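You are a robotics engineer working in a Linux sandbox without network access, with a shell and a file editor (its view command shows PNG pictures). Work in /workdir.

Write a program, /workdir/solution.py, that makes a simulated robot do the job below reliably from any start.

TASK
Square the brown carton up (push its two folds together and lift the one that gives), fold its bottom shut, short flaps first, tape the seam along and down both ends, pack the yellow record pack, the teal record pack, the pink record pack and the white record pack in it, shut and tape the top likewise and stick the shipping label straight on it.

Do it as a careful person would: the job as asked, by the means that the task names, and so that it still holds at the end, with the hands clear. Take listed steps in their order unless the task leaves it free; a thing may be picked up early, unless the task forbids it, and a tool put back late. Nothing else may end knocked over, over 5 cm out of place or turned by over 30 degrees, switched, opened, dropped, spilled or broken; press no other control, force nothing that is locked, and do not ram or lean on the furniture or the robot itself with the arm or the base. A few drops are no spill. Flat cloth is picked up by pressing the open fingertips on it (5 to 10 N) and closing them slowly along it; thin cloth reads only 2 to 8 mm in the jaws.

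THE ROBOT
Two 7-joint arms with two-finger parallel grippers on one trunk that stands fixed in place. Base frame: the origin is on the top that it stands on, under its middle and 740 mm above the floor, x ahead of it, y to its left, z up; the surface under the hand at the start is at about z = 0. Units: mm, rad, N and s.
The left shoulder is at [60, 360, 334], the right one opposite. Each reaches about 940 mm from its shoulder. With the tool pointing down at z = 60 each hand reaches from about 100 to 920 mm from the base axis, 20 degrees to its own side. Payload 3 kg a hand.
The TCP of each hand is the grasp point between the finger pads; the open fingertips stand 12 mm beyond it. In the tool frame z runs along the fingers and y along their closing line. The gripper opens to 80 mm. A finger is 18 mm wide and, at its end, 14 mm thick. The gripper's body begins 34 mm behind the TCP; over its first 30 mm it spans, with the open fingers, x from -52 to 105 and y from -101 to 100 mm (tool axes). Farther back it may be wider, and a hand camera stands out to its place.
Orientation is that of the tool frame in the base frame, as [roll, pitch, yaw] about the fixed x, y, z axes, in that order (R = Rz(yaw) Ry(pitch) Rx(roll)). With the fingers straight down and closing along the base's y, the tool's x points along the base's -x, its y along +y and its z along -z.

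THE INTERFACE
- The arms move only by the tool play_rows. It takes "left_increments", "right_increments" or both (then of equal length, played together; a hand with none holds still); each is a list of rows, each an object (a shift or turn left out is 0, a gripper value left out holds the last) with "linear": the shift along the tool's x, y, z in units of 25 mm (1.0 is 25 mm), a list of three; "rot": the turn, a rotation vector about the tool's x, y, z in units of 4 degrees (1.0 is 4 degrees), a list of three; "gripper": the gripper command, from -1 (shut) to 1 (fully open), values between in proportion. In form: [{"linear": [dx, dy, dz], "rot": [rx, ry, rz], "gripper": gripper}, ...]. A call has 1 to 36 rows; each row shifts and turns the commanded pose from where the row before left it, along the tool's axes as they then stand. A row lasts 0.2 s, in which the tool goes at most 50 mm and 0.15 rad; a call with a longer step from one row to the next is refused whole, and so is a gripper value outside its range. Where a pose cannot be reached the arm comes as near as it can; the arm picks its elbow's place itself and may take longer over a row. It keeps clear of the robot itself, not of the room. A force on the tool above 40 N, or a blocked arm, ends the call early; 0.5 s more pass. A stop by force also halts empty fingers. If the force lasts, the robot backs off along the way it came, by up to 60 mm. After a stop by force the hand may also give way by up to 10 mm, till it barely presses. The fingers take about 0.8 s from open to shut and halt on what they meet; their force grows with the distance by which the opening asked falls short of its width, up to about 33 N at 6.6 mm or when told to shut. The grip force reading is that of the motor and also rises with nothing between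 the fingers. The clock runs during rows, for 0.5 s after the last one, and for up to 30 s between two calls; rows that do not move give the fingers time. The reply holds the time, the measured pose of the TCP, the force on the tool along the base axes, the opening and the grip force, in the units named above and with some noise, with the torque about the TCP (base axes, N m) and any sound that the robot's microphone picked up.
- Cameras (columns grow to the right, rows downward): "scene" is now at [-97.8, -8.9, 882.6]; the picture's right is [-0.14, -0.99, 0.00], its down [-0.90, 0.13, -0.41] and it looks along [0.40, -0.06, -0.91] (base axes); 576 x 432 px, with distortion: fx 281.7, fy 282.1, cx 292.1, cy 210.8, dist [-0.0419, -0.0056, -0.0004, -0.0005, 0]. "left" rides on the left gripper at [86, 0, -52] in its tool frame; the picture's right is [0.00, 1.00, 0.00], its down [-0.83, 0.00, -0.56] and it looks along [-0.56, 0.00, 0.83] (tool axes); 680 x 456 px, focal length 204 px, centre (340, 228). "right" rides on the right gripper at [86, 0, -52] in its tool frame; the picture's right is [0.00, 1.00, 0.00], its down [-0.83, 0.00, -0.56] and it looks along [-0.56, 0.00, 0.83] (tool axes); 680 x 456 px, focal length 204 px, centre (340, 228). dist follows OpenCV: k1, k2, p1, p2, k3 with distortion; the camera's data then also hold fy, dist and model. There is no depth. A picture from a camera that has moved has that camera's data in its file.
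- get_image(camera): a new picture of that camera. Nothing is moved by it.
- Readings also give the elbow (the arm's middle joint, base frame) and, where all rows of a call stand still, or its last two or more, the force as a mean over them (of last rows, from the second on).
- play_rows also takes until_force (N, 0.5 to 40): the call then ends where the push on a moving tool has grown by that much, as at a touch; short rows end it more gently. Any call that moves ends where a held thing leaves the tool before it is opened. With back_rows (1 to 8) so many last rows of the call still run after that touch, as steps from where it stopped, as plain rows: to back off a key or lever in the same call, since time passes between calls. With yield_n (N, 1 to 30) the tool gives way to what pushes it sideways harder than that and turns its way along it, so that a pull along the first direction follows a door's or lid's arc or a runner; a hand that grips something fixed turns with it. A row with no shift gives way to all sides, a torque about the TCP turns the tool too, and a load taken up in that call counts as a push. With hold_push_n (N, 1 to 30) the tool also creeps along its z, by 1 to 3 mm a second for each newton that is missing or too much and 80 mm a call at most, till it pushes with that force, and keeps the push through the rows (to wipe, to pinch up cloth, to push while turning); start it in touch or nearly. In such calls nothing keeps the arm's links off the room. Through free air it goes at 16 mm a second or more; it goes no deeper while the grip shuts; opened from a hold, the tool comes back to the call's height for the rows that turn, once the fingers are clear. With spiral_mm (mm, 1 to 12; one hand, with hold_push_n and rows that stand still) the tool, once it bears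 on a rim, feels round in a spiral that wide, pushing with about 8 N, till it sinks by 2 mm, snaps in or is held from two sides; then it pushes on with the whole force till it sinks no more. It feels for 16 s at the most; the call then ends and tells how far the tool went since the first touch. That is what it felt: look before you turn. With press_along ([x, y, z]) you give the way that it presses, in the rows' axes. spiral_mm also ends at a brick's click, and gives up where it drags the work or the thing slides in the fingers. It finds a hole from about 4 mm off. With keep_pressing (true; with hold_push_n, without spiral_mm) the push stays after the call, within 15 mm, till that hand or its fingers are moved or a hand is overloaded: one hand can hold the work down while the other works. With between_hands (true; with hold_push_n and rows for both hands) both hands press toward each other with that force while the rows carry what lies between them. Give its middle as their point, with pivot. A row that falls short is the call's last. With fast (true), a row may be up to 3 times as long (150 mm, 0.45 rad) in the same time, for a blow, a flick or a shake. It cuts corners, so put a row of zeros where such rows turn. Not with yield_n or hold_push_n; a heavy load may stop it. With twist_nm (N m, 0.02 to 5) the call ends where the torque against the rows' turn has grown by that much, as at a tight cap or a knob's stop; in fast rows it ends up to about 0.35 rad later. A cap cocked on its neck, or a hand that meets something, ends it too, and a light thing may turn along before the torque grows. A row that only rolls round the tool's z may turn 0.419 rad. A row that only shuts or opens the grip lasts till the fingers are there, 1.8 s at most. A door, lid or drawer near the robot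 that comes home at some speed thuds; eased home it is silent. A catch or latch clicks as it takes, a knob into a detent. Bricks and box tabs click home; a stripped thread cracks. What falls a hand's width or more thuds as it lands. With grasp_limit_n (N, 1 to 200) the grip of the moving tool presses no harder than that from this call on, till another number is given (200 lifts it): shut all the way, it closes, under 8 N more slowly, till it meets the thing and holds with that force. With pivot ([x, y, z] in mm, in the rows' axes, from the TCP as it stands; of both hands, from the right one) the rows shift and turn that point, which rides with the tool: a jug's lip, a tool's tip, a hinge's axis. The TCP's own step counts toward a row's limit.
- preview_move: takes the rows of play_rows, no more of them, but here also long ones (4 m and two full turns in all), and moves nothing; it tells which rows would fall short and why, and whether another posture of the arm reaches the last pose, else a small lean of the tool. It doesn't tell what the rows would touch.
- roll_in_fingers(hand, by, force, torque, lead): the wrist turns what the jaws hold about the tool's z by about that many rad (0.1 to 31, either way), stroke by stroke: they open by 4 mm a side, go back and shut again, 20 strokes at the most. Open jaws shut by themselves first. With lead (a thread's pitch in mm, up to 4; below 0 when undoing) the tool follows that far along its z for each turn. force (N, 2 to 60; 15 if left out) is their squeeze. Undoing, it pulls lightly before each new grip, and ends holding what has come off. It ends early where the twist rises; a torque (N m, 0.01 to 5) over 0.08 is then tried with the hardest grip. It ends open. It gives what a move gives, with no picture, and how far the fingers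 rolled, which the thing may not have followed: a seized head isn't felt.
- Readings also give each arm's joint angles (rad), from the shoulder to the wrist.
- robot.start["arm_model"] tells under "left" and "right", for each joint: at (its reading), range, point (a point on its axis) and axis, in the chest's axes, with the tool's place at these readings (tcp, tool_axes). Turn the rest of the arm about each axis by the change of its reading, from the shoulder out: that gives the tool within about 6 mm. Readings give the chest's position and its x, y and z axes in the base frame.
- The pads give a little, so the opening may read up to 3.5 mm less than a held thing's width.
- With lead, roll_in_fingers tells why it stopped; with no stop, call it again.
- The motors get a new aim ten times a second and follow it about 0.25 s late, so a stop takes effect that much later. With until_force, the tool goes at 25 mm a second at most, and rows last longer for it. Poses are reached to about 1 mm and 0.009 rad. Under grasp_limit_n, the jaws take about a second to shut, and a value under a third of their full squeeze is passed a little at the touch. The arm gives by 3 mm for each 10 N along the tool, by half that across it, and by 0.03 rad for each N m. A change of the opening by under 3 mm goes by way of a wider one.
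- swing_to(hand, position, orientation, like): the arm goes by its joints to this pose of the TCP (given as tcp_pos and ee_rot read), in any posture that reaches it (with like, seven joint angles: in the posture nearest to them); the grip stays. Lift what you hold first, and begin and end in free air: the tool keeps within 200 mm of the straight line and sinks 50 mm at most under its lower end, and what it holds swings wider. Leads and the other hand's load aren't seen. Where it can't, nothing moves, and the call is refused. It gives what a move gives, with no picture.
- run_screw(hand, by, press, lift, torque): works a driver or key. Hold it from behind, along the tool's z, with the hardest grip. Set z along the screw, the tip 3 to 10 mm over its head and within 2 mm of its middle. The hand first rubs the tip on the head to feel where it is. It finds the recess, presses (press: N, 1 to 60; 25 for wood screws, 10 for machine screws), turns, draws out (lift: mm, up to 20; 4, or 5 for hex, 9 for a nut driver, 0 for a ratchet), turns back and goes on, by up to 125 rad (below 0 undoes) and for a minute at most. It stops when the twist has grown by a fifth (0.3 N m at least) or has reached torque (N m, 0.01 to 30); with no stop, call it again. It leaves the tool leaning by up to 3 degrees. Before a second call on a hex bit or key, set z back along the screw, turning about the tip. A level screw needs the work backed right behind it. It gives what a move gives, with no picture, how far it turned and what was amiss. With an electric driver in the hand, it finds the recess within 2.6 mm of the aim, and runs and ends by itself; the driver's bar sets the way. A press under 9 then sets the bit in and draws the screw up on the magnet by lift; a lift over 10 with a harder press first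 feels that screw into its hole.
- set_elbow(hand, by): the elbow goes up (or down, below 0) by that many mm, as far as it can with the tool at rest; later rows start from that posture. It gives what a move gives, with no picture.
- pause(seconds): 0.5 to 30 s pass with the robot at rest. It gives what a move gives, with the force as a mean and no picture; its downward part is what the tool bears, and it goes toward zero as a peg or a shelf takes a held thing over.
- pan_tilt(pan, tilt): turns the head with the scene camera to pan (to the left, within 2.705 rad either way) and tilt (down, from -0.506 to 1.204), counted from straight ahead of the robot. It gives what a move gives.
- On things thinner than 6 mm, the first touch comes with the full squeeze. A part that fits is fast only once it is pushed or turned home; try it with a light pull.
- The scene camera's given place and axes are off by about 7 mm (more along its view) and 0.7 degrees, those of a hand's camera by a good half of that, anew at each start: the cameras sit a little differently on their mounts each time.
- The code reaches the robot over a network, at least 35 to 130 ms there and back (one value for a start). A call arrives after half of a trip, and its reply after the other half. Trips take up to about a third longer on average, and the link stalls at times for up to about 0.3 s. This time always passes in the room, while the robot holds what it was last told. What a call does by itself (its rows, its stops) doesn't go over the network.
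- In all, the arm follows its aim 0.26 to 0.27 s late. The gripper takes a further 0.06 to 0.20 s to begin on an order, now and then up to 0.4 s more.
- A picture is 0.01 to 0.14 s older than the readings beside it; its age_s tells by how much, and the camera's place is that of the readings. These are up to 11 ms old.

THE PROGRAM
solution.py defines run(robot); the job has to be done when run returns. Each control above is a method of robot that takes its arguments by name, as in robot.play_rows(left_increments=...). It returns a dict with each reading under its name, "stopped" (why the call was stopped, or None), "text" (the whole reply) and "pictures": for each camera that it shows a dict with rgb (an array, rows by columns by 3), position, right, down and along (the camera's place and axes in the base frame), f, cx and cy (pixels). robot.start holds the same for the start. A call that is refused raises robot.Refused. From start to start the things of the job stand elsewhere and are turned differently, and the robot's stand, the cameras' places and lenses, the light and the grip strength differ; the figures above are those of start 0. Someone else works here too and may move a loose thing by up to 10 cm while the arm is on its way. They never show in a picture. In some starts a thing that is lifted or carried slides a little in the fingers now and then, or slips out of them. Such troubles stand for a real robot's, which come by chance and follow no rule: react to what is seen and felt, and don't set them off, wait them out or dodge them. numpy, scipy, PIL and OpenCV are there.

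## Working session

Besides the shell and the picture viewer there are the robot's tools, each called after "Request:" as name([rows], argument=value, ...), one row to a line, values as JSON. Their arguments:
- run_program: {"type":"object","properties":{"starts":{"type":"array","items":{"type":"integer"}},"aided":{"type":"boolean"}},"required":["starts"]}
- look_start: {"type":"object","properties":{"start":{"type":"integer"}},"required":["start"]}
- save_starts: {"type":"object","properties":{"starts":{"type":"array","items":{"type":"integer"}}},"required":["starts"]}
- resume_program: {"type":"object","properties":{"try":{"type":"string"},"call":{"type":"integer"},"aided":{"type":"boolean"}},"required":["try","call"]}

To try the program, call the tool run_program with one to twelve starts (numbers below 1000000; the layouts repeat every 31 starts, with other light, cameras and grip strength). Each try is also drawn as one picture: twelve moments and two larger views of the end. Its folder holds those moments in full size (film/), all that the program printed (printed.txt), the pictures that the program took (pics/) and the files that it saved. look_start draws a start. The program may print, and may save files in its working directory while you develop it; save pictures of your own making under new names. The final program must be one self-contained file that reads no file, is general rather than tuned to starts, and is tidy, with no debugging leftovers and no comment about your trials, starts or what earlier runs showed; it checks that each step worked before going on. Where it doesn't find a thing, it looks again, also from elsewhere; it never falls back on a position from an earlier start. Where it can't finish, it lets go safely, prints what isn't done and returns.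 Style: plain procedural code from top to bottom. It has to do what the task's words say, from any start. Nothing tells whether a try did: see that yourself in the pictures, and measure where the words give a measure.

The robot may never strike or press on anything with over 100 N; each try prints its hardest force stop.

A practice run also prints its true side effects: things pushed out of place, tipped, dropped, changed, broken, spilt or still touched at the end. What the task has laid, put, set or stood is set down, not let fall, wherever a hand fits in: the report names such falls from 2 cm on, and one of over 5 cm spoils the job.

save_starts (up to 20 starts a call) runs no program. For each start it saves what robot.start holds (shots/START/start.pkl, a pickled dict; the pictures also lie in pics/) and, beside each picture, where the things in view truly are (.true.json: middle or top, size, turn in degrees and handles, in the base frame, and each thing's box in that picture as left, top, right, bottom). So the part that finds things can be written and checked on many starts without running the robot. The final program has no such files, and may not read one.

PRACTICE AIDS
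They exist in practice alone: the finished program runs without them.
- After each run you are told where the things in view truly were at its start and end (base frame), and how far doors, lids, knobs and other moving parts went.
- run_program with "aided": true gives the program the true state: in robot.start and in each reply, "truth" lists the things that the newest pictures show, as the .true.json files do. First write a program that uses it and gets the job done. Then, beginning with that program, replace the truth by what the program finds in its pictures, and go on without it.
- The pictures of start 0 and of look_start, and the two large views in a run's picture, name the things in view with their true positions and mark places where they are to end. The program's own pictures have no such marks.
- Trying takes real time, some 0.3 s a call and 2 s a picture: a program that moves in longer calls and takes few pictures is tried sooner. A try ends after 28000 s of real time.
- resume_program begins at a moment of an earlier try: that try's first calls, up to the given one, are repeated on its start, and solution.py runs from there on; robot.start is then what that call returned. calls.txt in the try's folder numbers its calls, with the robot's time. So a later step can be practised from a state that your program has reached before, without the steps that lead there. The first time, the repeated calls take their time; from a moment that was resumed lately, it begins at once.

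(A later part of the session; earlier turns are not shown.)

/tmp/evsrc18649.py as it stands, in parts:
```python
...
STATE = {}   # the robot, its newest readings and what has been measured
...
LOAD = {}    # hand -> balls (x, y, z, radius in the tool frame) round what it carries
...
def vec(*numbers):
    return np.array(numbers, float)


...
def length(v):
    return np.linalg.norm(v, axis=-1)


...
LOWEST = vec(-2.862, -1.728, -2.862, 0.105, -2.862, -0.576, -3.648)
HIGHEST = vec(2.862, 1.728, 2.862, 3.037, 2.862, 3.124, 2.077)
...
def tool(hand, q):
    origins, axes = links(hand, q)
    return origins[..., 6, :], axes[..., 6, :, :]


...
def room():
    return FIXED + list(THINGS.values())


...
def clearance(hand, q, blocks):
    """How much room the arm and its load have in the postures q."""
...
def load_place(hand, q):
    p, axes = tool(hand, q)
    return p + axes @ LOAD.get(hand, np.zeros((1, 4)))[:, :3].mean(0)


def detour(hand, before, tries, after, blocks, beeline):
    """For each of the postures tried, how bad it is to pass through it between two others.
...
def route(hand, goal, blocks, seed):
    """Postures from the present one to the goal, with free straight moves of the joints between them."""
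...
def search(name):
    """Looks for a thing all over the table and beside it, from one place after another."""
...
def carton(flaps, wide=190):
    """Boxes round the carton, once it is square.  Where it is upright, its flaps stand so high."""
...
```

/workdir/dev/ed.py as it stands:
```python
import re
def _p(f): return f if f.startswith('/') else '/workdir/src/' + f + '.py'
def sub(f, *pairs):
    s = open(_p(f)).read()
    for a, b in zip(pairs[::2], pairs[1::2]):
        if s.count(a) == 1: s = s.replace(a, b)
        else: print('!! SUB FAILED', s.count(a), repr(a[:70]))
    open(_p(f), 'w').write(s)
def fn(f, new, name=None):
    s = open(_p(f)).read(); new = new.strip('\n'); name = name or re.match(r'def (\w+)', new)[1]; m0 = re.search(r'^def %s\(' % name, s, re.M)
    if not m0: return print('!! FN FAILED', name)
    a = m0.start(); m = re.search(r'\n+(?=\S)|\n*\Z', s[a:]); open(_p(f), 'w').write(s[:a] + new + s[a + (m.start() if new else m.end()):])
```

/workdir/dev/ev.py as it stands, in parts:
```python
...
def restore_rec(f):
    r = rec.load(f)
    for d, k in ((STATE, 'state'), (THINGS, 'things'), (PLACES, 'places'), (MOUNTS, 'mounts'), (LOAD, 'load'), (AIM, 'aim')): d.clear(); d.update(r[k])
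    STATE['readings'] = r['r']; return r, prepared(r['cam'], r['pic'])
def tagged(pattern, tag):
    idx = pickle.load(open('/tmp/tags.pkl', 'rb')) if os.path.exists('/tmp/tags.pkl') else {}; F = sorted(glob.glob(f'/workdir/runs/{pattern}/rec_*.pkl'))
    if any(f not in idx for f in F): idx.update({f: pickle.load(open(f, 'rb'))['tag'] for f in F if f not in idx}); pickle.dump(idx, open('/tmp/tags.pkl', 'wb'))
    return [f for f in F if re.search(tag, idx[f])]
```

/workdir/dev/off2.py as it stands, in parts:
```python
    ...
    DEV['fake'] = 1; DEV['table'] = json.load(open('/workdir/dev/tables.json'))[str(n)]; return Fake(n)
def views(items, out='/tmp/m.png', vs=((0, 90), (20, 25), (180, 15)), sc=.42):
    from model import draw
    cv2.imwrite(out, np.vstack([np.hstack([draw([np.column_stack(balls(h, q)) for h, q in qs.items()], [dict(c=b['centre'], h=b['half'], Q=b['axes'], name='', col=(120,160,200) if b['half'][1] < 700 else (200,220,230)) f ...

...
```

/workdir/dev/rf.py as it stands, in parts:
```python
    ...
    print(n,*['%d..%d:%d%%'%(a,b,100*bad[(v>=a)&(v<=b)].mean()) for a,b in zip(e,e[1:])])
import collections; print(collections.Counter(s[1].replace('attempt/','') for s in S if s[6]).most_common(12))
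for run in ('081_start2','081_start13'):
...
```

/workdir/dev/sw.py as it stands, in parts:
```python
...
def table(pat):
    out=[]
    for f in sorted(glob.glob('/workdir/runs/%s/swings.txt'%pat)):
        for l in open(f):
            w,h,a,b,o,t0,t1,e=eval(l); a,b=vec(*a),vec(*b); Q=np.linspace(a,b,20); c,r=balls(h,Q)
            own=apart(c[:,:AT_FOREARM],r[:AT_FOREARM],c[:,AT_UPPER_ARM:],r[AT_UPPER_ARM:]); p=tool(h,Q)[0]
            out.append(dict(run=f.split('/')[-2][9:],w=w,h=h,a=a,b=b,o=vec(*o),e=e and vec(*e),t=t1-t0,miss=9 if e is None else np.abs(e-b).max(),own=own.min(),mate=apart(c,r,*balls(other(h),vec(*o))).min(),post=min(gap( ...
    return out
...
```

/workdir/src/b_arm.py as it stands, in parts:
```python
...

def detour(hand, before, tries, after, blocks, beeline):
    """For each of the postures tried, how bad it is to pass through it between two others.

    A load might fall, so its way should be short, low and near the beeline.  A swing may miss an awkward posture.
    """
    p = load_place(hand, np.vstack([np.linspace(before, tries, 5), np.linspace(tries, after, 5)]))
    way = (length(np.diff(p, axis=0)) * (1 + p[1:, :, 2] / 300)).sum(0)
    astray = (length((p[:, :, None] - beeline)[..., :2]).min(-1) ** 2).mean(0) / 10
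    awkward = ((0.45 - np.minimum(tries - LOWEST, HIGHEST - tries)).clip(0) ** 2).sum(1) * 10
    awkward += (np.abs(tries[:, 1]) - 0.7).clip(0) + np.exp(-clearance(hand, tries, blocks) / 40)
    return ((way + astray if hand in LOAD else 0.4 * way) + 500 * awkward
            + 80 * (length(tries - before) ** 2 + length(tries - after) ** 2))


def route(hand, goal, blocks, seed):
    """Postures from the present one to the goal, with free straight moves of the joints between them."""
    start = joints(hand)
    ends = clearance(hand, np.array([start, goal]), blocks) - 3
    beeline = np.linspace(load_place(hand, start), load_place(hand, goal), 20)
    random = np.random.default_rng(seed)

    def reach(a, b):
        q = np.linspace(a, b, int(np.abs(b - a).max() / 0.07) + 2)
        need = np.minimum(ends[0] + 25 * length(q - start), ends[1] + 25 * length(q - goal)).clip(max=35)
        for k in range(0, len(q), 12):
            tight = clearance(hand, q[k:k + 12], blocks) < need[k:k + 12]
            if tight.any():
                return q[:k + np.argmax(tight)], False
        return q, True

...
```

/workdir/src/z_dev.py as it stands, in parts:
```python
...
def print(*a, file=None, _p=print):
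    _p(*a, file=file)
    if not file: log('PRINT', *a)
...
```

View /workdir/runs/087_start202/film.png

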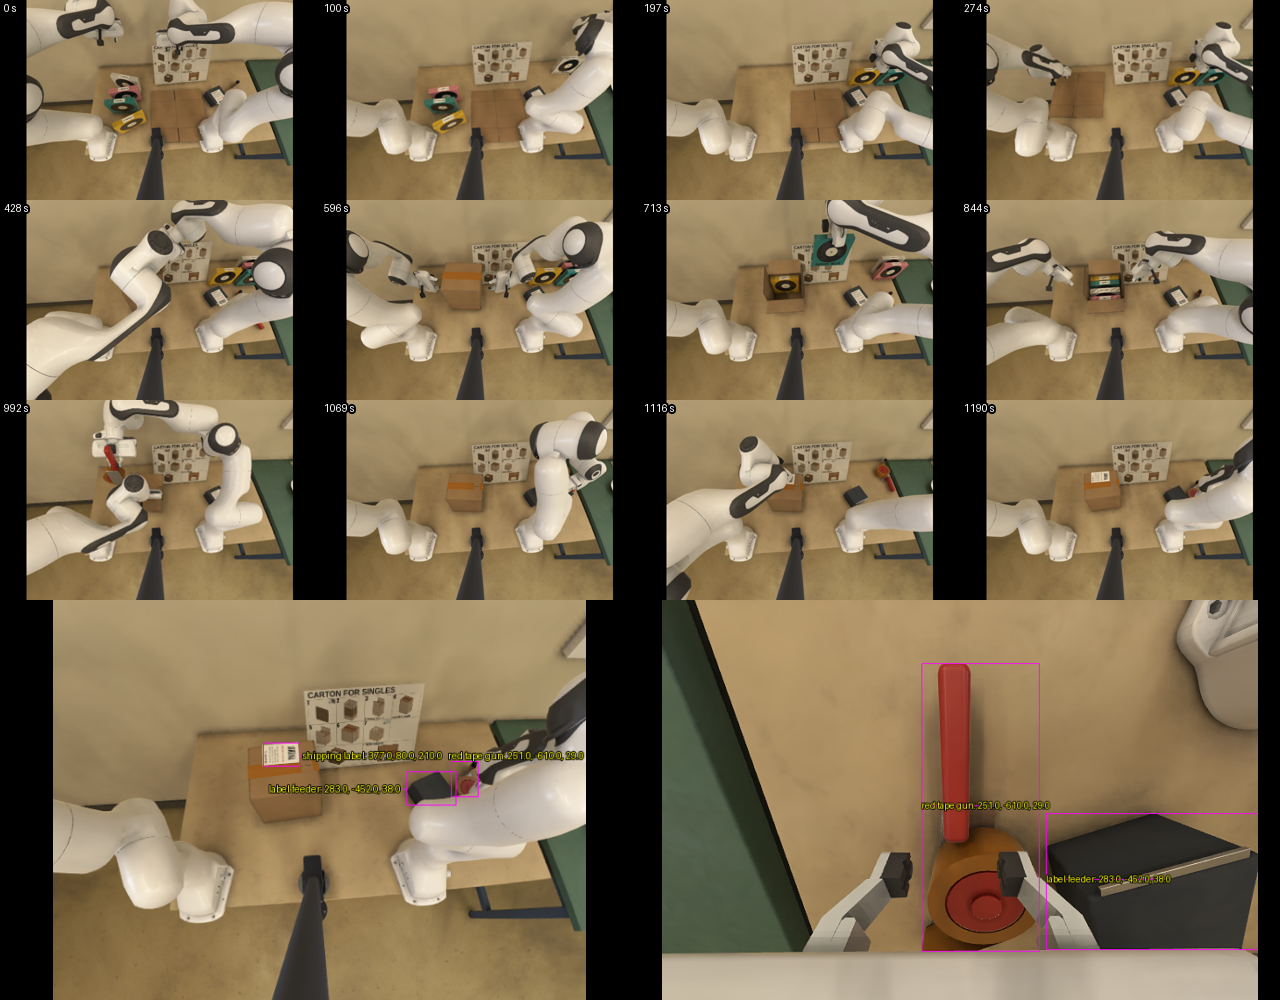

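```bash
cd /workdir; grep -n -A22 -E "^#27[6-9] " runs/087_start202/log.txt | cut -c1-250 | sed 's#attempt/##' | head -40; grep -n "lay_gun/hop" runs/087_start202/swings.txt | cut -c1-330 | head -20; cat dev/sw.py | head -30; sed -n 1,80p src/z_dev.py
```

```text
78:['attempt/put_gun_handy/lay_gun/hop', 'right', [-1.63, 1.208, 2.051, 2.423, 0.201, 1.705, -2.482], [-2.089, 0.675, 2.309, 2.254, 0.58, 2.024, -1.965], [-2.021, 0.237, 0.616, 1.899, -0.173, 1.1, -0.621], 545.1399981449999, 546.8, [-1.977, 0.763, 2.244, 2.264, 0.538, 1.972, -1.894]]
79:['attempt/put_gun_handy/lay_gun/hop', 'right', [-1.977, 0.763, 2.244, 2.264, 0.538, 1.972, -1.894], [-2.285, 0.464, 2.318, 2.3, 0.842, 2.085, -1.443], [-2.021, 0.237, 0.614, 1.899, -0.173, 1.1, -0.621], 546.801530501, 548.3, [-2.155, 0.541, 2.225, 2.311, 0.808, 2.018, -1.395]]
80:['attempt/put_gun_handy/lay_gun/hop', 'right', [-2.155, 0.541, 2.225, 2.311, 0.808, 2.018, -1.395], [-1.996, 0.474, 2.23, 1.989, 0.414, 2.416, -1.063], [-2.021, 0.237, 0.614, 1.899, -0.173, 1.1, -0.621], 548.301472975, 549.6, [-1.993, 0.476, 2.227, 1.99, 0.414, 2.414, -1.072]]
81:['attempt/put_gun_handy/lay_gun/hop', 'right', [-1.993, 0.476, 2.227, 1.99, 0.414, 2.414, -1.072], [-1.96, -0.078, 1.668, 2.135, 0.384, 2.718, -0.49], [-2.021, 0.237, 0.614, 1.899, -0.173, 1.1, -0.621], 549.601661342, 551.5, [-1.993, -0.122, 1.693, 2.129, 0.37, 2.721, -0.534]]
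82:['attempt/put_gun_handy/lay_gun/hop', 'right', [-1.993, -0.122, 1.693, 2.129, 0.37, 2.721, -0.534], [-2.419, -1.02, 0.626, 2.412, 0.663, 2.704, -0.069], [-2.021, 0.237, 0.614, 1.899, -0.173, 1.1, -0.623], 551.501275512, 554.0, [-2.393, -1.011, 0.613, 2.414, 0.668, 2.686, -0.045]]
83:['attempt/put_gun_handy/lay_gun/hop', 'right', [-2.393, -1.011, 0.613, 2.414, 0.668, 2.686, -0.045], [-2.351, -0.461, -0.664, 2.399, 0.37, 2.794, -0.348], [-2.021, 0.237, 0.614, 1.899, -0.173, 1.1, -0.623], 554.001767611, 557.0, [-2.351, -0.461, -0.675, 2.405, 0.389, 2.787, -0.298]]
84:['attempt/put_gun_handy/lay_gun/hop', 'right', [-2.351, -0.461, -0.675, 2.405, 0.389, 2.787, -0.298], [-2.283, 0.097, -1.955, 2.386, 0.078, 2.885, -0.627], [-2.021, 0.237, 0.614, 1.897, -0.173, 1.1, -0.621], 557.001162518, 557.0, None]
85:['attempt/put_gun_handy/lay_gun/hop', 'right', [-2.351, -0.461, -0.675, 2.405, 0.389, 2.787, -0.298], [-2.317, -0.182, -1.315, 2.396, 0.233, 2.836, -0.463], [-2.021, 0.237, 0.614, 1.897, -0.173, 1.1, -0.621], 557.021390804, 558.8, [-2.36, -0.143, -1.281, 2.393, 0.218, 2.836, -0.489]]
86:['attempt/put_gun_handy/lay_gun/hop', 'right', [-2.36, -0.143, -1.281, 2.393, 0.218, 2.836, -0.489], [-2.283, 0.097, -1.955, 2.386, 0.078, 2.885, -0.627], [-2.019, 0.237, 0.614, 1.897, -0.171, 1.1, -0.621], 558.8011486409999, 558.8, None]
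87:['attempt/put_gun_handy/lay_gun/hop', 'right', [-2.36, -0.143, -1.281, 2.393, 0.218, 2.836, -0.489], [-2.322, -0.023, -1.618, 2.39, 0.148, 2.86, -0.558], [-2.019, 0.237, 0.614, 1.897, -0.171, 1.1, -0.621], 558.813114727, 560.2, [-2.379, 0.012, -1.571, 2.393, 0.138, 2.857, -0.564]]
88:['attempt/put_gun_handy/lay_gun/hop', 'right', [-2.379, 0.012, -1.571, 2.393, 0.138, 2.857, -0.564], [-2.283, 0.097, -1.955, 2.386, 0.078, 2.885, -0.627], [-2.019, 0.237, 0.614, 1.897, -0.173, 1.1, -0.621], 560.201123779, 560.2, None]
89:['attempt/put_gun_handy/lay_gun/hop', 'right', [-2.402, 0.075, -1.614, 2.409, 0.131, 2.861, -0.562], [-2.379, -0.658, -0.858, 2.397, 0.094, 2.706, 0.146], [-2.019, 0.237, 0.614, 1.897, -0.171, 1.1, -0.621], 563.5368240790001, 561.6, None]
90:['attempt/put_gun_handy/lay_gun/hop', 'right', [-2.402, 0.075, -1.614, 2.409, 0.131, 2.861, -0.562], [-2.39, -0.292, -1.236, 2.403, 0.112, 2.784, -0.208], [-2.019, 0.237, 0.614, 1.897, -0.171, 1.1, -0.621], 561.6176785289999, 561.6, None]
91:['attempt/put_gun_handy/lay_gun/hop', 'right', [-2.402, 0.075, -1.614, 2.409, 0.131, 2.861, -0.562], [-2.396, -0.108, -1.425, 2.406, 0.122, 2.822, -0.385], [-2.019, 0.237, 0.614, 1.897, -0.171, 1.1, -0.621], 561.610462962, 564.8, [-2.419, -0.115, -1.408, 2.407, 0.134, 2.819, -0.363]]
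92:['attempt/put_gun_handy/lay_gun/hop', 'right', [-2.419, -0.115, -1.408, 2.407, 0.134, 2.819, -0.363], [-2.39, -0.292, -1.236, 2.403, 0.112, 2.784, -0.208], [-2.019, 0.237, 0.614, 1.899, -0.173, 1.1, -0.621], 564.80117435, 566.1, [-2.381, -0.295, -1.246, 2.403, 0.115, 2.784, -0.201]]
93:['attempt/put_gun_handy/lay_gun/hop', 'right', [-2.381, -0.295, -1.246, 2.403, 0.115, 2.784, -0.201], [-2.379, -0.658, -0.858, 2.397, 0.094, 2.706, 0.146], [-2.019, 0.237, 0.614, 1.899, -0.173, 1.1, -0.621], 566.101149658, 567.5, [-2.37, -0.667, -0.867, 2.398, 0.103, 2.702, 0.159]]
94:['attempt/put_gun_handy/lay_gun/hop', 'right', [-2.37, -0.667, -0.867, 2.398, 0.103, 2.702, 0.159], [-2.392, -0.704, 0.275, 2.289, 0.32, 2.288, 0.348], [-2.019, 0.237, 0.614, 1.899, -0.173, 1.1, -0.621], 567.501663393, 570.0, [-2.3, -0.693, 0.211, 2.295, 0.316, 2.267, 0.403]]
95:['attempt/put_gun_handy/lay_gun/hop', 'right', [-2.3, -0.693, 0.211, 2.295, 0.316, 2.267, 0.403], [-2.313, -0.473, 0.794, 2.564, 0.572, 1.363, 0.399], [-2.019, 0.237, 0.614, 1.899, -0.171, 1.1, -0.621], 570.001413481, 572.0, [-2.22, -0.436, 0.709, 2.567, 0.532, 1.337, 0.433]]
96:['attempt/put_gun_handy/lay_gun/hop', 'right', [-2.22, -0.436, 0.709, 2.567, 0.532, 1.337, 0.433], [-2.544, -0.151, 0.998, 2.749, 0.862, 0.935, 0.502], [-2.019, 0.237, 0.614, 1.899, -0.171, 1.1, -0.621], 572.001541441, 573.5, [-2.459, -0.133, 0.911, 2.749, 0.841, 0.92, 0.517]]
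155:['attempt/put_gun_aside/lay_gun/hop', 'right', [-1.555, 1.374, 1.847, 2.503, -0.059, 1.669, -2.482], [-1.932, 0.637, 1.524, 2.391, 0.366, 1.893, -2.626], [-2.023, 0.239, 0.616, 1.894, -0.171, 1.107, -0.62], 1027.4602051240001, 1029.5, [-1.939, 0.688, 1.536, 2.396, 0.346, 1.874, -2.585]]
"""sw.py PATTERN [thr]: swings that were refused, missed or slow"""
from ev import *
np.set_printoptions(precision=1,suppress=True)
def table(pat):
    out=[]
    for f in sorted(glob.glob('/workdir/runs/%s/swings.txt'%pat)):
        for l in open(f):
            w,h,a,b,o,t0,t1,e=eval(l); a,b=vec(*a),vec(*b); Q=np.linspace(a,b,20); c,r=balls(h,Q)
            own=apart(c[:,:AT_FOREARM],r[:AT_FOREARM],c[:,AT_UPPER_ARM:],r[AT_UPPER_ARM:]); p=tool(h,Q)[0]
            out.append(dict(run=f.split('/')[-2][9:],w=w,h=h,a=a,b=b,o=vec(*o),e=e and vec(*e),t=t1-t0,miss=9 if e is None else np.abs(e-b).max(),own=own.min(),mate=apart(c,r,*balls(other(h),vec(*o))).min(),post=min(gap(c,r,k).min() for k in FIXED[:3]),lim=np.minimum(b-LOWEST,HIGHEST-b).min(),dev=length(p-np.linspace(p[0],p[-1],20)).max(),big=np.abs(b-a).max(),path=length(np.diff(p,axis=0)).sum()))
    return out
def line(s): print(s['run'],s['w'][-14:],s['h'][0],s['a'],s['b'],'miss%.2f t%.1f big%.1f own%d mate%d post%d lim%.2f dev%d'%tuple(s[k] for k in 'miss t big own mate post lim dev'.split()))
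if __name__=='__main__':
    T=table(sys.argv[1]); m=np.array([s['miss'] for s in T]); print(len(T),np.histogram(m,[0,.02,.05,.1,.2,.3,.6,8,10])[0])
    for s in T:
        if s['miss']>float((sys.argv+[.25])[2]): line(s)


import sys, pickle, traceback, time
np.set_printoptions(precision=1, suppress=True, linewidth=200)
DEV = dict(n=0, truth={}, fresh={}, was={})
def log(*a):
    with open('log.txt', 'a') as f: print(*a, file=f)
def where():
    out = []; f = sys._getframe(1)
    while f:
        n = f.f_code.co_name
        if f.f_globals.get('DEV') is DEV and n not in ('where', 'command', 'play', 'go', 'shift', 'run', 'look', 'dev_look', 'swing', 'take_best', 'travel', '<genexpr>', '<listcomp>', '<module>', 'part', 'seal', 'stayed'):
            out.append(n + ('.' + f.f_locals['name'] if isinstance(f.f_locals.get('name'), str) and n in ('shut', 'park', 'stow') else ''))
        f = f.f_back
    return '/'.join(out[::-1])
def keep(r):
    DEV['n'] += 1; DEV['fresh'] = {t['name']: t for t in r.get('truth', [])}; DEV['truth'].update(DEV['fresh']); out = []
    for n, t in sorted(DEV['fresh'].items()):
        if 'now' in t:
            if abs(t['now'] - DEV['was'].get(n, 0)) > 2.5: DEV['was'][n] = t['now']; out.append('%s=%.0f' % (''.join(w[0] for w in n.split()[2:]).replace('tf', 'T').replace('bf', 'B'), t['now']))
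        elif n in ('brown carton inside', 'leaflet', 'label feeder') or n.split()[0] in THINGS or n.split()[-1] in THINGS:
            c = vec(*t.get('centre', t.get('top')), 2 * t['yaw'])
            if np.abs(c - DEV['was'].setdefault(n, c)).max() > 3: DEV['was'][n] = c; out.append('%s(%d,%d,%d y%d)' % ('box' if 'carton' in n else n.split()[0].upper(), *c[:3], t['yaw']))
    return ' '.join(out)
def true_upright(T, z):
    s = 1 if z < 250 else -1; A = []; B = []
    for side, o, d in (('front', s, 91.5), ('back', -s, 91.5), ('left', 1j, 107), ('right', -1j, 107)):
        for part in (' wall', ' top flap', ' bottom flap'):
            t = T.get(('brown carton ' + side + part).replace(' front wall', ''))
            if t: A.append(o * (d - (0 if part == ' wall' else 45 * sin(t['now'])))); B.append(complex(*t['centre'][:2]))
    A, B = np.array(A), np.array(B)
    if len(A) < 2 or A.std() < 35: return
    w = np.sum((B - B.mean()) * (A - A.mean()).conj()); w /= abs(w); c = B.mean() - w * A.mean(); u = -1j * w
    return vec(c.real, c.imag, z), vec(u.real, u.imag, 0)
def dev_look(c):
    r = STATE['robot'].get_image(camera=c); s = keep(r); pic = r['pictures'][c]
    if s: log('#%d look' % DEV['n'], s)
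    pickle.dump(dict(cam=c, tag=where(), pic=dict(pic, rgb=cv2.imencode('.png', pic['rgb'])[1]), truth=DEV['fresh'], known=DEV['truth'], things=THINGS, places=PLACES, mounts=MOUNTS, load=LOAD, aim=AIM, state={k: v for k, v in STATE.items() if k not in ('robot', 'readings')}, r={k: v for k, v in STATE['readings'].items() if k not in ('pictures', 'truth')}), open('rec_%03d.pkl' % DEV['n'], 'wb'))
    return prepared(c, pic)
if '_t' not in globals():
    def look(*cameras): return [dev_look(c) for c in cameras]
    _locate, _share_of = locate, share_of
    def locate(name, *a, **k):
        b = _locate(name, *a, **k); log('    see#%d' % DEV['n'], name, b['pose'][0][:2].round(), '%.0f' % azimuth(b['pose'][1][:, 0]), 'sh%.0f' % (100 * b['share']), b['values'].round()); return b
    def share_of(c, *a):
        v = _share_of(c, *a); log('    share#%d' % DEV['n'], c, '%.2f' % v); return 1 if DEV.get('lenient') else v
KNOWN = ['stops so far', 'stopped', 'text', 'time_s', 'chest position', 'chest axes', 'head pan, tilt', 'truth', 'pictures'] + [h + k for h in (L, R) for k in ('_tcp_pos', '_ee_rot', '_ft_force', '_wrist_torque', '_width', '_grasp_force', '_joint angles', '_elbow', '_mean force')]
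_command = command
def command(name, **a):
    sw = name == 'swing_to' and [where(), a['hand'], joints(a['hand']).tolist(), np.round(a['like'], 3).tolist(), joints(other(a['hand'])).tolist(), STATE['readings']['time_s'] + time.process_time() - DEV.get('cpu', 0)]
    try: return _command(name, **a)
    except STATE['robot'].Refused as e: log('  REFUSED', where(), e); a = None; raise
    finally:
        DEV['cpu'] = time.process_time()
        if sw:
            with open('swings.txt', 'a') as f: f.write(repr(sw + [STATE['readings']['time_s'], a and joints(sw[1]).tolist()]) + '\n')
        if a:
            r = STATE['readings']; s = keep(r)
            hs = [h for h in (L, R) if h + '_increments' in a]
            extra = {k[:70]: str(r[k])[:40] for k in r if k not in KNOWN and 'allow' not in k and not k.startswith('stopped')}
            stop = r['stopped'] and ('touch' if "row's line" in r['stopped'] else 'STOP ' + r['stopped'][:110])
            if name == 'swing_to' and np.abs(joints(a['hand']) - a['like']).max() > .25: extra['MISSED'] = (joints(a['hand']) - a['like']).round(1).tolist()
            if hs or extra or stop or s:
                log('#%d %d %s' % (DEV['n'], r['time_s'], where()), *['%s(%.0f,%.0f,%.0f) F(%d,%d,%d) w%.0f' % (h[0], *measured(h)[0], *force(h).round(), width(h)) for h in hs], s, stop or '', extra or '')
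_take_best = take_best
def take_best(options, work):
    c = min(o[0] for o in options)
    if c > .5: log('  COST %.2f' % c, where())
    return _take_best(options, work)
_run = run
def print(*a, file=None, _p=print):
    _p(*a, file=file)
    if not file: log('PRINT', *a)
def run(robot):
    keep(robot.start); DEV['n'] = 0
    try: _run(robot)
    except Exception: log(traceback.format_exc()[-900:])
    look(SCENE); log('END cpu %.0f' % time.process_time())
```

```bash
cd /workdir/dev; cat > lp.py <<'E'
"""lp.py PATTERN: loaded (gun) routes: path length, min x, tilt, end postures"""
from sw import *
import itertools
T=table(sys.argv[1]); im=np.full((700,1100,3),255,'u1')
px=lambda p:(int(350-p[1]*.6),int(500-p[0]*.6))
cv2.rectangle(im,px((647,500)),px((-150,-850)),(0,0,0)); cv2.circle(im,px((60,-360)),36,(0,0,0)); cv2.circle(im,px((0,0)),15,(0,0,0))
for (run,w,h),G in itertools.groupby(T,lambda s:(s['run'],s['w'],s['h'])):
    if h==R and re.search(r'(tape|lay_gun/hop|hop_both)$',w) and re.search('tape|gun',w):
        G=[s for s in G if s['e'] is not None]
        if not G: continue
        Q=np.vstack([np.linspace(s['a'],s['e'],10) for s in G]); p,A=tool(h,Q)
        n=length(np.diff(p,axis=0)).sum()
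        print(run,w[8:].replace('put_gun_','').replace('/lay_gun/hop','').ljust(6),len(G),'len%d x%d..%d y%d z%d zt%.1f'%(n,p[:,0].min(),p[:,0].max(),p[:,1].min(),p[:,2].max(),A[:,2,2].max()),Q[0],Q[-1])
        cv2.polylines(im,[np.array([px(k) for k in p])],False,(255,0,0) if w.endswith('tape') else (0,0,255) if 'handy' in w else (0,160,0))
cv2.imwrite('/tmp/m.png',im)
E
OMP_NUM_THREADS=1 python lp.py '087*' | sort -k2,2 -s
```

```text
187 aside  4 len675 x303..423 y-820 z363 zt-0.3 [-1.5  1.4  1.8  2.5 -0.1  1.7 -2.5] [-2.3  1.2  1.3  2.2 -1.2  0.6 -3.5]
193 aside  5 len650 x285..379 y-775 z364 zt-0.1 [-1.6  1.4  1.9  2.5 -0.1  1.7 -2.5] [-2.5  1.1  1.3  2.4 -1.2  0.5 -3.5]
198 aside  4 len640 x303..425 y-770 z365 zt-0.1 [-1.5  1.4  1.8  2.5 -0.1  1.7 -2.5] [-2.3  1.   1.2  2.3 -1.1  0.3 -3.4]
199 aside  5 len604 x303..425 y-723 z364 zt-0.1 [-1.6  1.4  1.8  2.5 -0.1  1.7 -2.5] [-2.2  0.8  1.2  2.5 -1.2  0.2 -3.3]
200 aside  5 len637 x316..427 y-772 z362 zt-0.4 [-1.5  1.4  1.8  2.4 -0.1  1.7 -2.5] [-2.3  1.   1.2  2.3 -1.1  0.3 -3.5]
202 aside  4 len619 x297..424 y-772 z363 zt-0.1 [-1.6  1.4  1.8  2.5 -0.1  1.7 -2.5] [-2.3  1.   1.2  2.3 -1.1  0.4 -3.4]
204 aside  4 len648 x299..426 y-772 z363 zt-0.3 [-1.6  1.4  1.8  2.5 -0.1  1.7 -2.5] [-2.3  1.   1.2  2.3 -1.1  0.3 -3.4]
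205 aside  4 len645 x309..426 y-770 z363 zt-0.2 [-1.5  1.4  1.8  2.4 -0.1  1.7 -2.5] [-2.3  1.   1.2  2.3 -1.1  0.4 -3.4]
206 aside  5 len654 x293..427 y-770 z369 zt-0.4 [-1.6  1.4  1.9  2.5 -0.1  1.7 -2.4] [-2.3  1.   1.2  2.3 -1.1  0.3 -3.4]
207 aside  4 len696 x309..425 y-822 z363 zt-0.3 [-1.5  1.3  1.8  2.5 -0.1  1.7 -2.5] [-2.3  1.2  1.3  2.2 -1.2  0.6 -3.5]
208 aside  4 len693 x310..424 y-819 z364 zt-0.2 [-1.5  1.4  1.8  2.4 -0.1  1.7 -2.5] [-2.3  1.2  1.3  2.2 -1.2  0.6 -3.5]
209 aside  4 len690 x312..423 y-821 z364 zt-0.2 [-1.5  1.3  1.8  2.4 -0.1  1.7 -2.5] [-2.3  1.2  1.3  2.2 -1.2  0.6 -3.5]
205 back   3 len411 x74..402 y-770 z182 zt-0.8 [-0.3  0.4 -0.5  2.1  0.   0.8 -0.8] [ 0.4  1.  -1.5  2.8  0.9  1.2 -2. ]
187 handy  4 len664 x127..293 y-693 z451 zt-0.2 [ 0.1 -0.4 -0.   2.3  0.6  2.2 -3.4] [ 0.1  0.6 -1.7  2.7  1.2  1.3  0.3]
193 handy  11 len1069 x80..271 y-721 z610 zt0.1 [-1.6  1.3  2.1  2.5  0.2  1.7 -2.5] [-0.   0.7 -1.6  2.7  1.2  1.4  0.2]
198 handy  4 len707 x128..366 y-686 z451 zt-0.1 [-1.8  0.9  2.1  2.4  0.3  1.8 -2.7] [-2.5 -0.1  0.9  2.8  0.8  0.9  0.5]
199 handy  7 len751 x127..306 y-687 z454 zt-0.1 [-1.6  1.2  2.   2.4  0.2  1.8 -2.5] [ 0.1  0.8 -1.6  2.7  1.3  1.5  0.2]
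200 handy  10 len834 x127..297 y-715 z496 zt0.1 [-1.5  1.4  2.   2.5  0.1  1.7 -2.3] [ 0.1  0.8 -1.6  2.7  1.3  1.5  0.2]
202 handy  14 len1791 x-105..329 y-700 z544 zt0.5 [-1.6  1.2  2.1  2.4  0.2  1.7 -2.5] [-2.5 -0.1  0.9  2.7  0.8  0.9  0.5]
204 handy  7 len769 x128..309 y-700 z453 zt-0.2 [-1.6  1.2  2.   2.4  0.2  1.7 -2.5] [ 0.1  0.8 -1.6  2.7  1.3  1.5  0.2]
205 handy  7 len741 x127..305 y-687 z452 zt0.0 [-1.6  1.2  2.   2.4  0.2  1.7 -2.5] [ 0.1  0.8 -1.6  2.7  1.3  1.5  0.2]
206 handy  8 len814 x128..300 y-733 z451 zt0.3 [-1.6  1.2  2.   2.4  0.2  1.7 -2.5] [ 0.1  0.8 -1.6  2.7  1.3  1.5  0.2]
207 handy  4 len732 x127..329 y-702 z451 zt-0.3 [-1.7  0.9  2.1  2.3  0.3  1.9 -2.8] [-2.4 -0.1  0.8  2.8  0.8  0.9  0.5]
208 handy  6 len721 x194..292 y-722 z526 zt0.8 [-1.7  1.2  2.1  2.4  0.2  1.7 -2.5] [-0.6  0.2 -1.1  2.2  1.1  2.3 -0.4]
208 handy  7 len725 x127..371 y-723 z332 zt-0.0 [ 0.3 -0.4 -0.4  2.9  1.2  1.6 -2.4] [ 0.5  0.8 -1.7  2.8  1.2  0.9  0.5]
209 handy  4 len677 x127..338 y-686 z454 zt0.0 [-0.7 -0.5  0.6  2.3  0.7  2.4 -3.6] [ 0.1  0.8 -1.6  2.7  1.3  1.5  0.2]
208 handy/lay_gun/fetch_gun/change_grip/hop_both 1 len165 x118..224 y-756 z201 zt-0.8 [-0.5  0.4 -1.   2.3  0.5  1.2 -0. ] [-0.4 -0.3 -0.9  2.6  0.2  1.1 -0.8]
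208 handy/lay_gun/fetch_gun/change_grip/hop_both 3 len674 x135..370 y-737 z357 zt-0.4 [-0.7  0.2 -0.7  2.4  0.3  1.2  0.1] [ 0.3 -0.7 -0.3  2.8  0.9  1.3 -2. ]
187 tape   5 len807 x127..361 y-685 z528 zt-0.5 [ 0.3  0.3 -1.8  2.7  1.   1.1  0.4] [ 0.2 -0.3  0.1  1.9  0.4  2.1 -2.8]
187 tape   8 len816 x127..371 y-713 z438 zt-0.1 [ 0.3  0.3 -1.8  2.7  1.   1.   0.4] [-1.2  1.1  2.1  2.1 -0.3  1.9 -2. ]
193 tape   8 len881 x78..341 y-731 z528 zt-0.3 [-0.5 -0.2 -1.2  2.8  0.4  0.8  0.7] [-1.3  0.9  2.2  2.  -0.   2.  -2.1]
193 tape   9 len831 x82..352 y-724 z439 zt-0.1 [-0.   0.7 -1.6  2.7  1.2  1.4  0.2] [-1.3  1.   2.1  2.1 -0.2  1.9 -2.1]
198 tape   5 len755 x127..370 y-685 z528 zt-0.4 [ 0.3  0.3 -1.8  2.7  1.   1.   0.4] [-0.6 -0.4  0.8  1.8  0.5  2.2 -3. ]
198 tape   8 len777 x128..373 y-713 z439 zt-0.0 [ 0.3  0.3 -1.8  2.7  1.   1.   0.4] [-1.2  1.   2.   2.1 -0.3  1.9 -2.1]
199 tape   9 len820 x137..371 y-698 z528 zt-0.2 [-0.4 -0.3 -1.2  2.8  0.5  0.7  0.8] [-1.4  0.7  2.1  1.9 -0.   2.  -2.2]
199 tape   6 len791 x127..375 y-695 z439 zt-0.4 [ 0.3  0.3 -1.8  2.7  1.   1.   0.4] [-1.3  1.   2.1  2.1 -0.2  1.8 -2.1]
200 tape   9 len902 x128..361 y-728 z528 zt-0.2 [ 0.3  0.3 -1.8  2.7  1.   1.1  0.4] [-1.3  0.9  2.2  1.9 -0.1  2.  -2. ]
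200 tape   7 len912 x127..418 y-685 z495 zt-0.2 [ 0.3  0.3 -1.8  2.7  1.   1.   0.4] [-1.2  1.   2.   2.  -0.3  1.9 -2.1]
202 tape   8 len811 x126..368 y-708 z528 zt-0.0 [-0.4 -0.2 -1.2  2.8  0.5  0.7  0.8] [-1.4  0.8  2.2  1.9 -0.   1.9 -2.1]
202 tape   8 len796 x131..367 y-722 z439 zt-0.1 [ 0.3  0.3 -1.8  2.7  1.   1.   0.4] [-1.3  1.   2.1  2.1 -0.2  1.8 -2.1]
204 tape   9 len838 x127..368 y-706 z528 zt-0.3 [ 0.1  0.7 -1.7  2.7  1.2  1.4  0.3] [-1.3  0.8  2.1  1.9 -0.1  2.  -2.1]
204 tape   9 len797 x128..369 y-699 z439 zt-0.1 [ 0.3  0.3 -1.8  2.7  1.   1.1  0.4] [-1.3  1.1  2.1  2.1 -0.3  1.9 -2. ]
205 tape   8 len872 x127..386 y-686 z570 zt-0.2 [ 0.3  0.3 -1.8  2.7  1.   1.   0.4] [-1.3  0.8  2.1  1.9 -0.1  2.  -2.1]
205 tape   10 len834 x127..422 y-687 z439 zt0.1 [ 0.2  0.5 -1.7  2.7  1.1  1.2  0.3] [-1.2  1.   2.   2.1 -0.3  1.9 -2.1]
206 tape   8 len860 x126..367 y-717 z528 zt-0.2 [-0.4 -0.2 -1.2  2.8  0.5  0.7  0.8] [-1.3  0.8  2.2  1.9 -0.   2.  -2.1]
206 tape   9 len780 x129..368 y-697 z439 zt-0.2 [ 0.3  0.3 -1.8  2.7  1.   1.   0.4] [-1.3  1.1  2.1  2.1 -0.3  1.8 -2. ]
207 tape   3 len753 x128..386 y-687 z528 zt-0.3 [-0.4 -0.2 -1.2  2.8  0.5  0.7  0.8] [-0.7 -0.4  0.8  1.8  0.5  2.2 -3. ]
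207 tape   7 len1020 x128..413 y-688 z555 zt0.0 [ 0.3  0.3 -1.8  2.7  1.   1.   0.4] [-1.3  1.   2.   2.1 -0.2  1.9 -2.1]
208 tape   8 len828 x130..387 y-685 z535 zt-0.3 [ 0.3  0.3 -1.8  2.7  1.   1.1  0.4] [-1.4  0.8  2.2  1.9 -0.   1.9 -2.1]
208 tape   8 len767 x126..381 y-701 z439 zt-0.1 [ 0.1  0.7 -1.7  2.7  1.2  1.4  0.3] [-1.2  1.   2.   2.1 -0.3  1.9 -2.1]
209 tape   5 len741 x127..363 y-685 z528 zt-0.2 [ 0.3  0.3 -1.9  2.7  1.   1.   0.4] [-0.5 -0.4  0.7  1.9  0.5  2.2 -3. ]
209 tape   9 len1097 x126..413 y-686 z585 zt-0.1 [ 0.3  0.3 -1.8  2.7  1.   1.   0.4] [-1.2  1.   2.   2.1 -0.2  1.9 -2.1]
```

View /tmp/m.png

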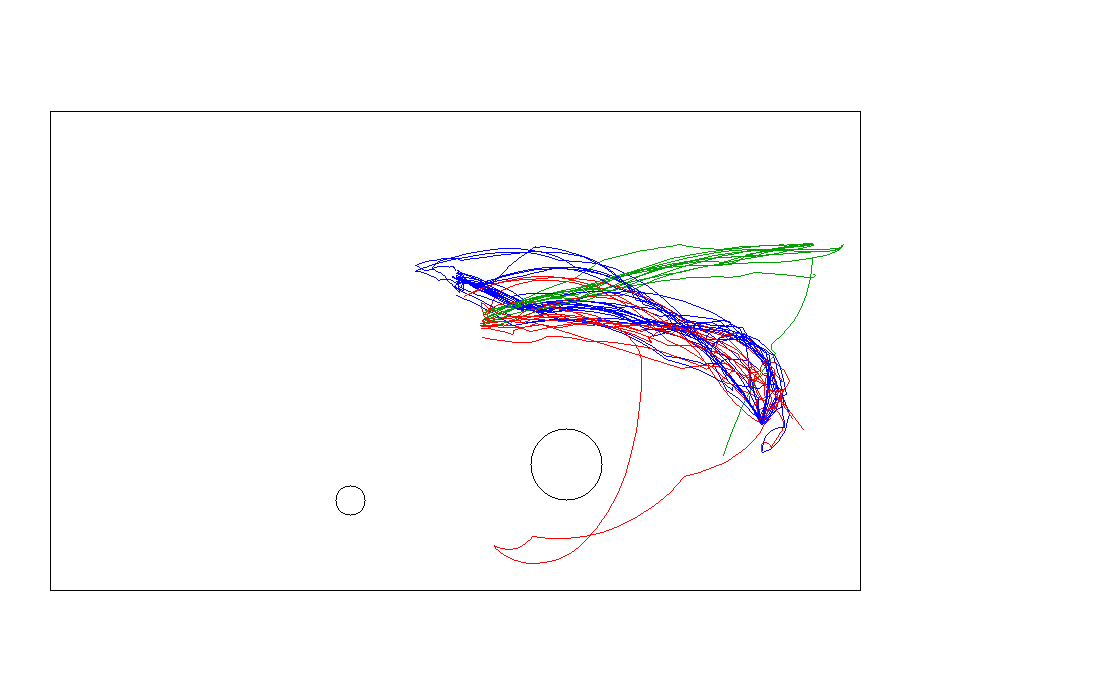

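```bash
cd /workdir/dev; cat > rt.py <<'E'
"""rt.py RUN: re-plan the loaded routes after taping with several seeds"""
from ev import *
for run in sys.argv[1:]:
    f=tagged('087_start'+run,'tape/see_held')[0]; r,v=restore_rec(f)
    S=[eval(l) for l in open('/workdir/runs/087_start%s/swings.txt'%run) if 'put_gun_handy/lay_gun/hop' in l]
    STATE['readings']['right_joint angles']=S[0][2]; STATE['readings']['left_joint angles']=S[0][4]
    for goal in (vec(-2.544,-0.151,0.998,2.749,0.862,0.935,0.502),vec(.1,.8,-1.6,2.7,1.3,1.5,.2)):
        out=[]
        for seed in range(8):
            t=time.time()
            try: P=route(R,goal,room()+carton(92),seed)
            except Trouble: out.append('none'); continue
            Q=np.vstack([np.linspace(a,b,10) for a,b in zip(P,P[1:])]); p,A=tool(R,Q)
            out.append('%d:%d,z%d,%.1f,%ds'%(len(P),length(np.diff(p,axis=0)).sum(),p[:,2].max(),A[:,2,2].max(),time.time()-t))
        print(run,*out)
E
export OMP_NUM_THREADS=1; python rt.py 202 & python rt.py 193; wait
cat > _e.py <<'E'
from ed import *
fn('b_arm','''def detour(hand, before, tries, after, blocks, beeline):
    """For each of the postures tried, how bad it is to pass through it between two others.

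    A load might fall, so it should hang under the hand on a short, low way near the beeline.
    A swing may miss an awkward posture.
    """
    q = np.vstack([np.linspace(before, tries, 5), np.linspace(tries, after, 5)])
    p = load_place(hand, q)
    way = (length(np.diff(p, axis=0)) * (1 + p[1:, :, 2] / 300)).sum(0)
    astray = (length((p[:, :, None] - beeline)[..., :2]).min(-1) ** 2).mean(0) / 10
    upended = 1500 * (tool(hand, q)[1][..., 2, 2] + 0.3).clip(0).mean(0)
    awkward = ((0.45 - np.minimum(tries - LOWEST, HIGHEST - tries)).clip(0) ** 2).sum(1) * 10
    awkward += (np.abs(tries[:, 1]) - 0.7).clip(0) + np.exp(-clearance(hand, tries, blocks) / 40)
    return ((way + astray + upended if hand in LOAD else 0.4 * way) + 500 * awkward
            + 80 * (length(tries - before) ** 2 + length(tries - after) ** 2))
''')
sub('b_arm','''            tight = clearance(hand, q[k:k + 12], blocks) < need[k:k + 12]
''','''            part = q[k:k + 12]
            tight = (clearance(hand, part, blocks) < need[k:k + 12]) | (load_place(hand, part)[:, 0] < rear)
''','''    random = np.random.default_rng(seed)
''','''    rear = beeline[:, 0].min() - 80 if hand in LOAD else -np.inf  # a load stays in front, over the table
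    random = np.random.default_rng(seed)
''')
E
python _e.py; echo; python rt.py 202 & python rt.py 193; wait
```

```text
202 7:688,z454,0.2,2s 5:698,z452,0.1,1s 7:726,z452,-0.4,2s 5:720,z452,-0.2,1s 9:780,z457,0.2,3s 6:731,z467,0.0,2s 8:779,z452,-0.2,2s 6:693,z474,0.5,2s
202 9:844,z497,0.7,5s 7:758,z452,0.0,3s 9:747,z452,0.4,3s 9:792,z452,-0.1,4s 8:792,z452,0.3,4s 8:776,z452,0.1,3s 10:753,z452,-0.2,5s 8:728,z457,0.6,3s
193 6:792,z453,-0.3,2s 7:733,z467,0.4,3s 7:783,z455,-0.1,2s 8:769,z471,0.2,3s 7:2352,z1222,0.9,3s 8:757,z505,0.6,3s 8:749,z501,0.8,3s 7:760,z453,0.2,2s
193 10:766,z453,0.2,5s 9:768,z453,0.1,4s 9:741,z453,0.4,3s 10:2065,z522,0.4,7s 10:852,z470,0.7,4s 9:714,z453,0.3,4s 10:815,z459,-0.3,5s 11:823,z453,-0.3,5s

202 5:743,z452,-0.4,2s 5:698,z452,-0.4,2s 6:695,z452,-0.3,2s 5:738,z452,-0.4,2s 7:741,z452,-0.3,3s 6:772,z457,-0.3,2s 7:723,z452,-0.4,2s 9:732,z452,-0.3,4s
202 8:757,z452,-0.3,4s 8:742,z452,-0.3,4s 8:791,z452,-0.3,3s 9:765,z452,-0.3,5s 8:764,z452,-0.3,4s 10:908,z503,-0.3,4s 9:772,z452,-0.3,4s 7:754,z452,-0.3,3s
193 7:805,z453,-0.3,3s 6:825,z469,-0.3,3s 6:758,z465,-0.2,2s 7:805,z454,-0.3,3s 6:789,z453,-0.3,2s 8:867,z520,-0.3,3s 8:815,z517,-0.1,4s 8:745,z453,-0.4,3s
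193 8:780,z453,-0.3,4s 8:769,z453,-0.3,5s 10:805,z453,-0.3,4s 10:2066,z538,-0.1,6s 13:874,z505,-0.4,5s 9:891,z453,-0.3,4s 11:820,z456,-0.3,4s 11:794,z453,-0.4,4s
```

```bash
cd /workdir/dev; export OMP_NUM_THREADS=1; cat > t1.py <<'E'
from sw import *
import itertools, collections
T=table(sys.argv[1]); D=collections.defaultdict(list)
for (run,w,h),G in itertools.groupby(T,lambda s:(s['run'],s['w'],s['h'])):
    G=list(G); ref=sum(s['e'] is None for s in G); G=[s for s in G if s['e'] is not None]
    if not G: continue
    Q=np.vstack([np.linspace(s['a'],s['e'],10) for s in G]); p,A=tool(h,Q)
    D[re.sub(r'\.\w+','',w[8:]),h[0]].append((length(np.diff(p,axis=0)).sum()-length(p[-1]-p[0]),p[:,2].max(),ref,max(s['miss'] for s in G)))
for k,v in D.items():
    v=np.array(v)
    if v[:,0].max()>450 or v[:,3].max()>.5: print(*k,len(v),'excess',np.percentile(v[:,0],(50,90,100)).round(),'z%d'%v[:,1].max(),'ref%d'%v[:,2].sum(),'miss%.1f'%v[:,3].max())
E
python t1.py '087*'
```

```text
survey/from_above/hop r 12 excess [313. 473. 622.] z420 ref0 miss0.0
park/take_pack/hop r 48 excess [ 92. 269. 530.] z491 ref0 miss0.2
square/drag/hop l 25 excess [  70. 1223. 1326.] z1006 ref0 miss0.2
square/hop_both r 13 excess [104. 846. 885.] z672 ref0 miss0.1
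tape r 24 excess [157. 253. 452.] z585 ref10 miss0.8
put_gun_handy/lay_gun/hop r 13 excess [ 162.  431. 1202.] z610 ref8 miss0.4
turn_over/carry/hop_both r 12 excess [241. 642. 701.] z421 ref0 miss0.3
splay/hop_both r 12 excess [328. 412. 504.] z488 ref0 miss0.3
stow/take_pack/hop r 48 excess [  46.  229. 1308.] z538 ref0 miss0.1
take_label/hop r 12 excess [ 77. 423. 560.] z248 ref0 miss0.7
put_gun_handy/lay_gun/fetch_gun/change_grip l 1 excess [773. 773. 773.] z1055 ref0 miss0.1
```

```bash
cd /workdir; grep -B12 -A14 -E "^#154 " runs/087_start198/log.txt | grep -v "see#" | cut -c1-150 | sed 's#attempt/##'; grep -h -A9 "square/feel" runs/087_start199/log.txt runs/087_start200/log.txt| grep "square l" | cut -c1-150 | sed 's#attempt/##' | head -12; grep -B1 -A4 -E "shut.again.*STOP" runs/087_start20[26]/log.txt -h| cut -c1-130 | sed 's#attempt/##'; grep -h "shut.again" runs/087_start*/log.txt | awk '{print $4,$5}' | tr '\n' ' '
```

```text
#127 242 square/drag/feel l(422,333,23) F(0,0,1) w80  touch 
#128 243 square/drag/slide l(422,333,23) F(-2,0,10) w80   
#129 245 square/drag/slide l(422,333,23) F(-2,0,11) w80   
#130 246 square/drag/slide l(433,334,23) F(-4,0,10) w80   
#131 247 square/drag/slide l(444,335,23) F(-4,0,10) w79   
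#132 249 square/drag/slide l(457,336,22) F(-4,0,11) w79   
#133 250 square/drag/slide l(457,336,22) F(-2,0,11) w79   
#134 251 square/drag l(455,336,117) F(0,0,1) w80   
#152 282 square l(408,443,27) F(0,0,0) w0 r(402,5,32) F(-1,0,0) w0   
#153 283 square/settle l(407,442,27) F(0,0,0) w0 r(402,8,32) F(0,1,1) w0   
#154 285 square l(406,441,14) F(-2,0,7) w0 r(402,10,20) F(0,0,0) w0  STOP stopped in row 6 (left hand): the force on the tool passed its limit
PRINT Trouble in squaring the carton up: stopped in row 6 (left hand): the force on the tool passed its limit at 40 N (the readings are from after the
#155 287 retreat r(404,2,100) F(0,0,0) w0   
#156 289 retreat l(407,447,93) F(1,0,0) w0   
#177 329 square l(408,442,26) F(0,1,0) w0 r(403,5,34) F(0,0,0) w0   
#178 330 square/settle l(408,442,26) F(0,0,0) w0 r(403,6,32) F(0,-1,-1) w0   
#179 332 square l(409,439,15) F(0,0,0) w0 r(403,10,19) F(0,0,0) w0   
#180 334 square/feel l(408,430,15) F(0,1,0) w0 r(402,19,18) F(1,0,0) w0  touch 
#181 337 square l(408,430,15) F(-1,20,1) w0 r(404,19,19) F(-1,-19,2) w0   
#182 341 square l(408,431,35) F(0,14,-1) w0 r(404,25,60) F(0,-15,0) w0   
#183 348 square l(408,324,190) F(0,3,-1) w0 r(403,138,176) F(0,-3,-1) w0   
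#184 350 square l(408,324,190) F(0,2,-1) w0 r(403,138,176) F(0,-2,-1) w0   
#185 356 square l(408,432,35) F(-1,0,-1) w0 r(404,164,191) F(1,0,3) w0   
#146 266 square l(398,578,16) F(0,18,0) w0 r(387,168,18) F(0,-17,0) w0   
#147 270 square l(398,579,37) F(0,17,-1) w0 r(387,174,59) F(0,-16,0) w0   
#148 278 square l(394,474,192) F(0,2,-1) w0 r(389,286,176) F(0,-2,-1) w0   
#149 280 square l(394,474,192) F(0,2,-1) w0 r(389,286,176) F(0,-2,-1) w0   
#150 285 square l(397,580,34) F(0,1,0) w0 r(389,314,191) F(-1,-2,3) w0   
#151 287 square l(398,592,27) F(0,0,0) w0 r(389,299,196) F(0,0,0) w0   
#152 288 square l(402,662,87) F(1,0,0) w80 r(387,237,216) F(0,-1,0) w80   
#175 315 square l(411,511,16) F(0,18,3) w0 r(398,101,18) F(-1,-18,4) w0   
#176 319 square l(411,511,37) F(1,17,-2) w0 r(398,106,60) F(0,-17,1) w0   
#177 327 square l(406,404,191) F(0,2,-1) w0 r(400,217,178) F(0,-2,-1) w0   
#178 328 square l(406,404,191) F(0,2,-1) w0 r(400,217,178) F(0,-2,-1) w0   
#179 334 square l(410,512,36) F(0,0,0) w0 r(402,244,192) F(1,-1,1) w0   
    see#463 carton [318.  54.] -91 sh31 [ 8.  3. -1. -0. 87. 24. 21.]
#464 919 shut.again r(376,-49,283) F(2,-4,5) w0  STOP stopped in row 15 (right hand): the force on the tool passed its lim
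#465 924 shut.again l(247,51,326) F(0,0,0) w80 r(355,-44,253) F(0,0,2) w0   
#466 927 shut.again l(247,51,326) F(0,0,0) w80 r(345,-43,223) F(-1,-1,9) w0   
    see#469 carton [308.  51.] -95 sh33 [-10.  -3.  -5.   0.  90.  23.  91.]
#470 934 shut.press l(308,63,225) F(0,-3,4) w79   
--
    see#449 carton [318.  52.] -92 sh32 [ 9.  3. -1. -0. 87. 24. 21.]
#450 909 shut.again r(373,-50,279) F(1,-1,0) w0  STOP stopped in row 16 (right hand): the force on the tool passed its lim
#451 915 shut.again l(247,50,326) F(0,0,-1) w80 r(353,-48,250) F(2,2,2) w0   
#452 917 shut.again l(247,50,326) F(0,0,0) w80 r(347,-48,224) F(1,0,4) w0   
    see#455 carton [312.  51.] -94 sh36 [-6. -1. -2.  0. 90. 24. 91.]
#456 924 shut.press l(312,64,225) F(-3,1,7) w80   
r(336,-46,313) F(0,0,6) r(342,-46,224) F(-1,0,3) r(309,-46,312) F(1,1,8) r(308,-47,224) F(0,0,3) r(339,-46,313) F(0,0,4) r(340,-47,224) F(0,0,4) r(343,-45,312) F(0,0,4) r(346,-45,224) F(-1,0,6) r(342,-44,313) F(0,0,4) r(341,-46,224) F(0,0,4) r(344,-44,313) F(0,0,4) r(376,-49,283) F(2,-4,5) l(247,51,326) F(0,0,0) l(247,51,326) F(0,0,0) r(341,-47,313) F(0,0,5) r(343,-47,224) F(0,1,4) r(341,-47,312) F(0,0,5) r(346,-47,224) F(-1,0,8) r(341,-46,313) F(0,1,5) r(373,-50,279) F(1,-1,0) l(247,50,326) F(0,0,-1) l(247,50,326) F(0,0,0) r(343,-45,313) F(0,0,7) r(345,-48,224) F(1,0,7) r(344,-44,313) F(0,0,4) r(342,-45,223) F(1,0,5) r(337,-45,313) F(1,0,5) r(346,-46,223) F(1,0,6) 
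```

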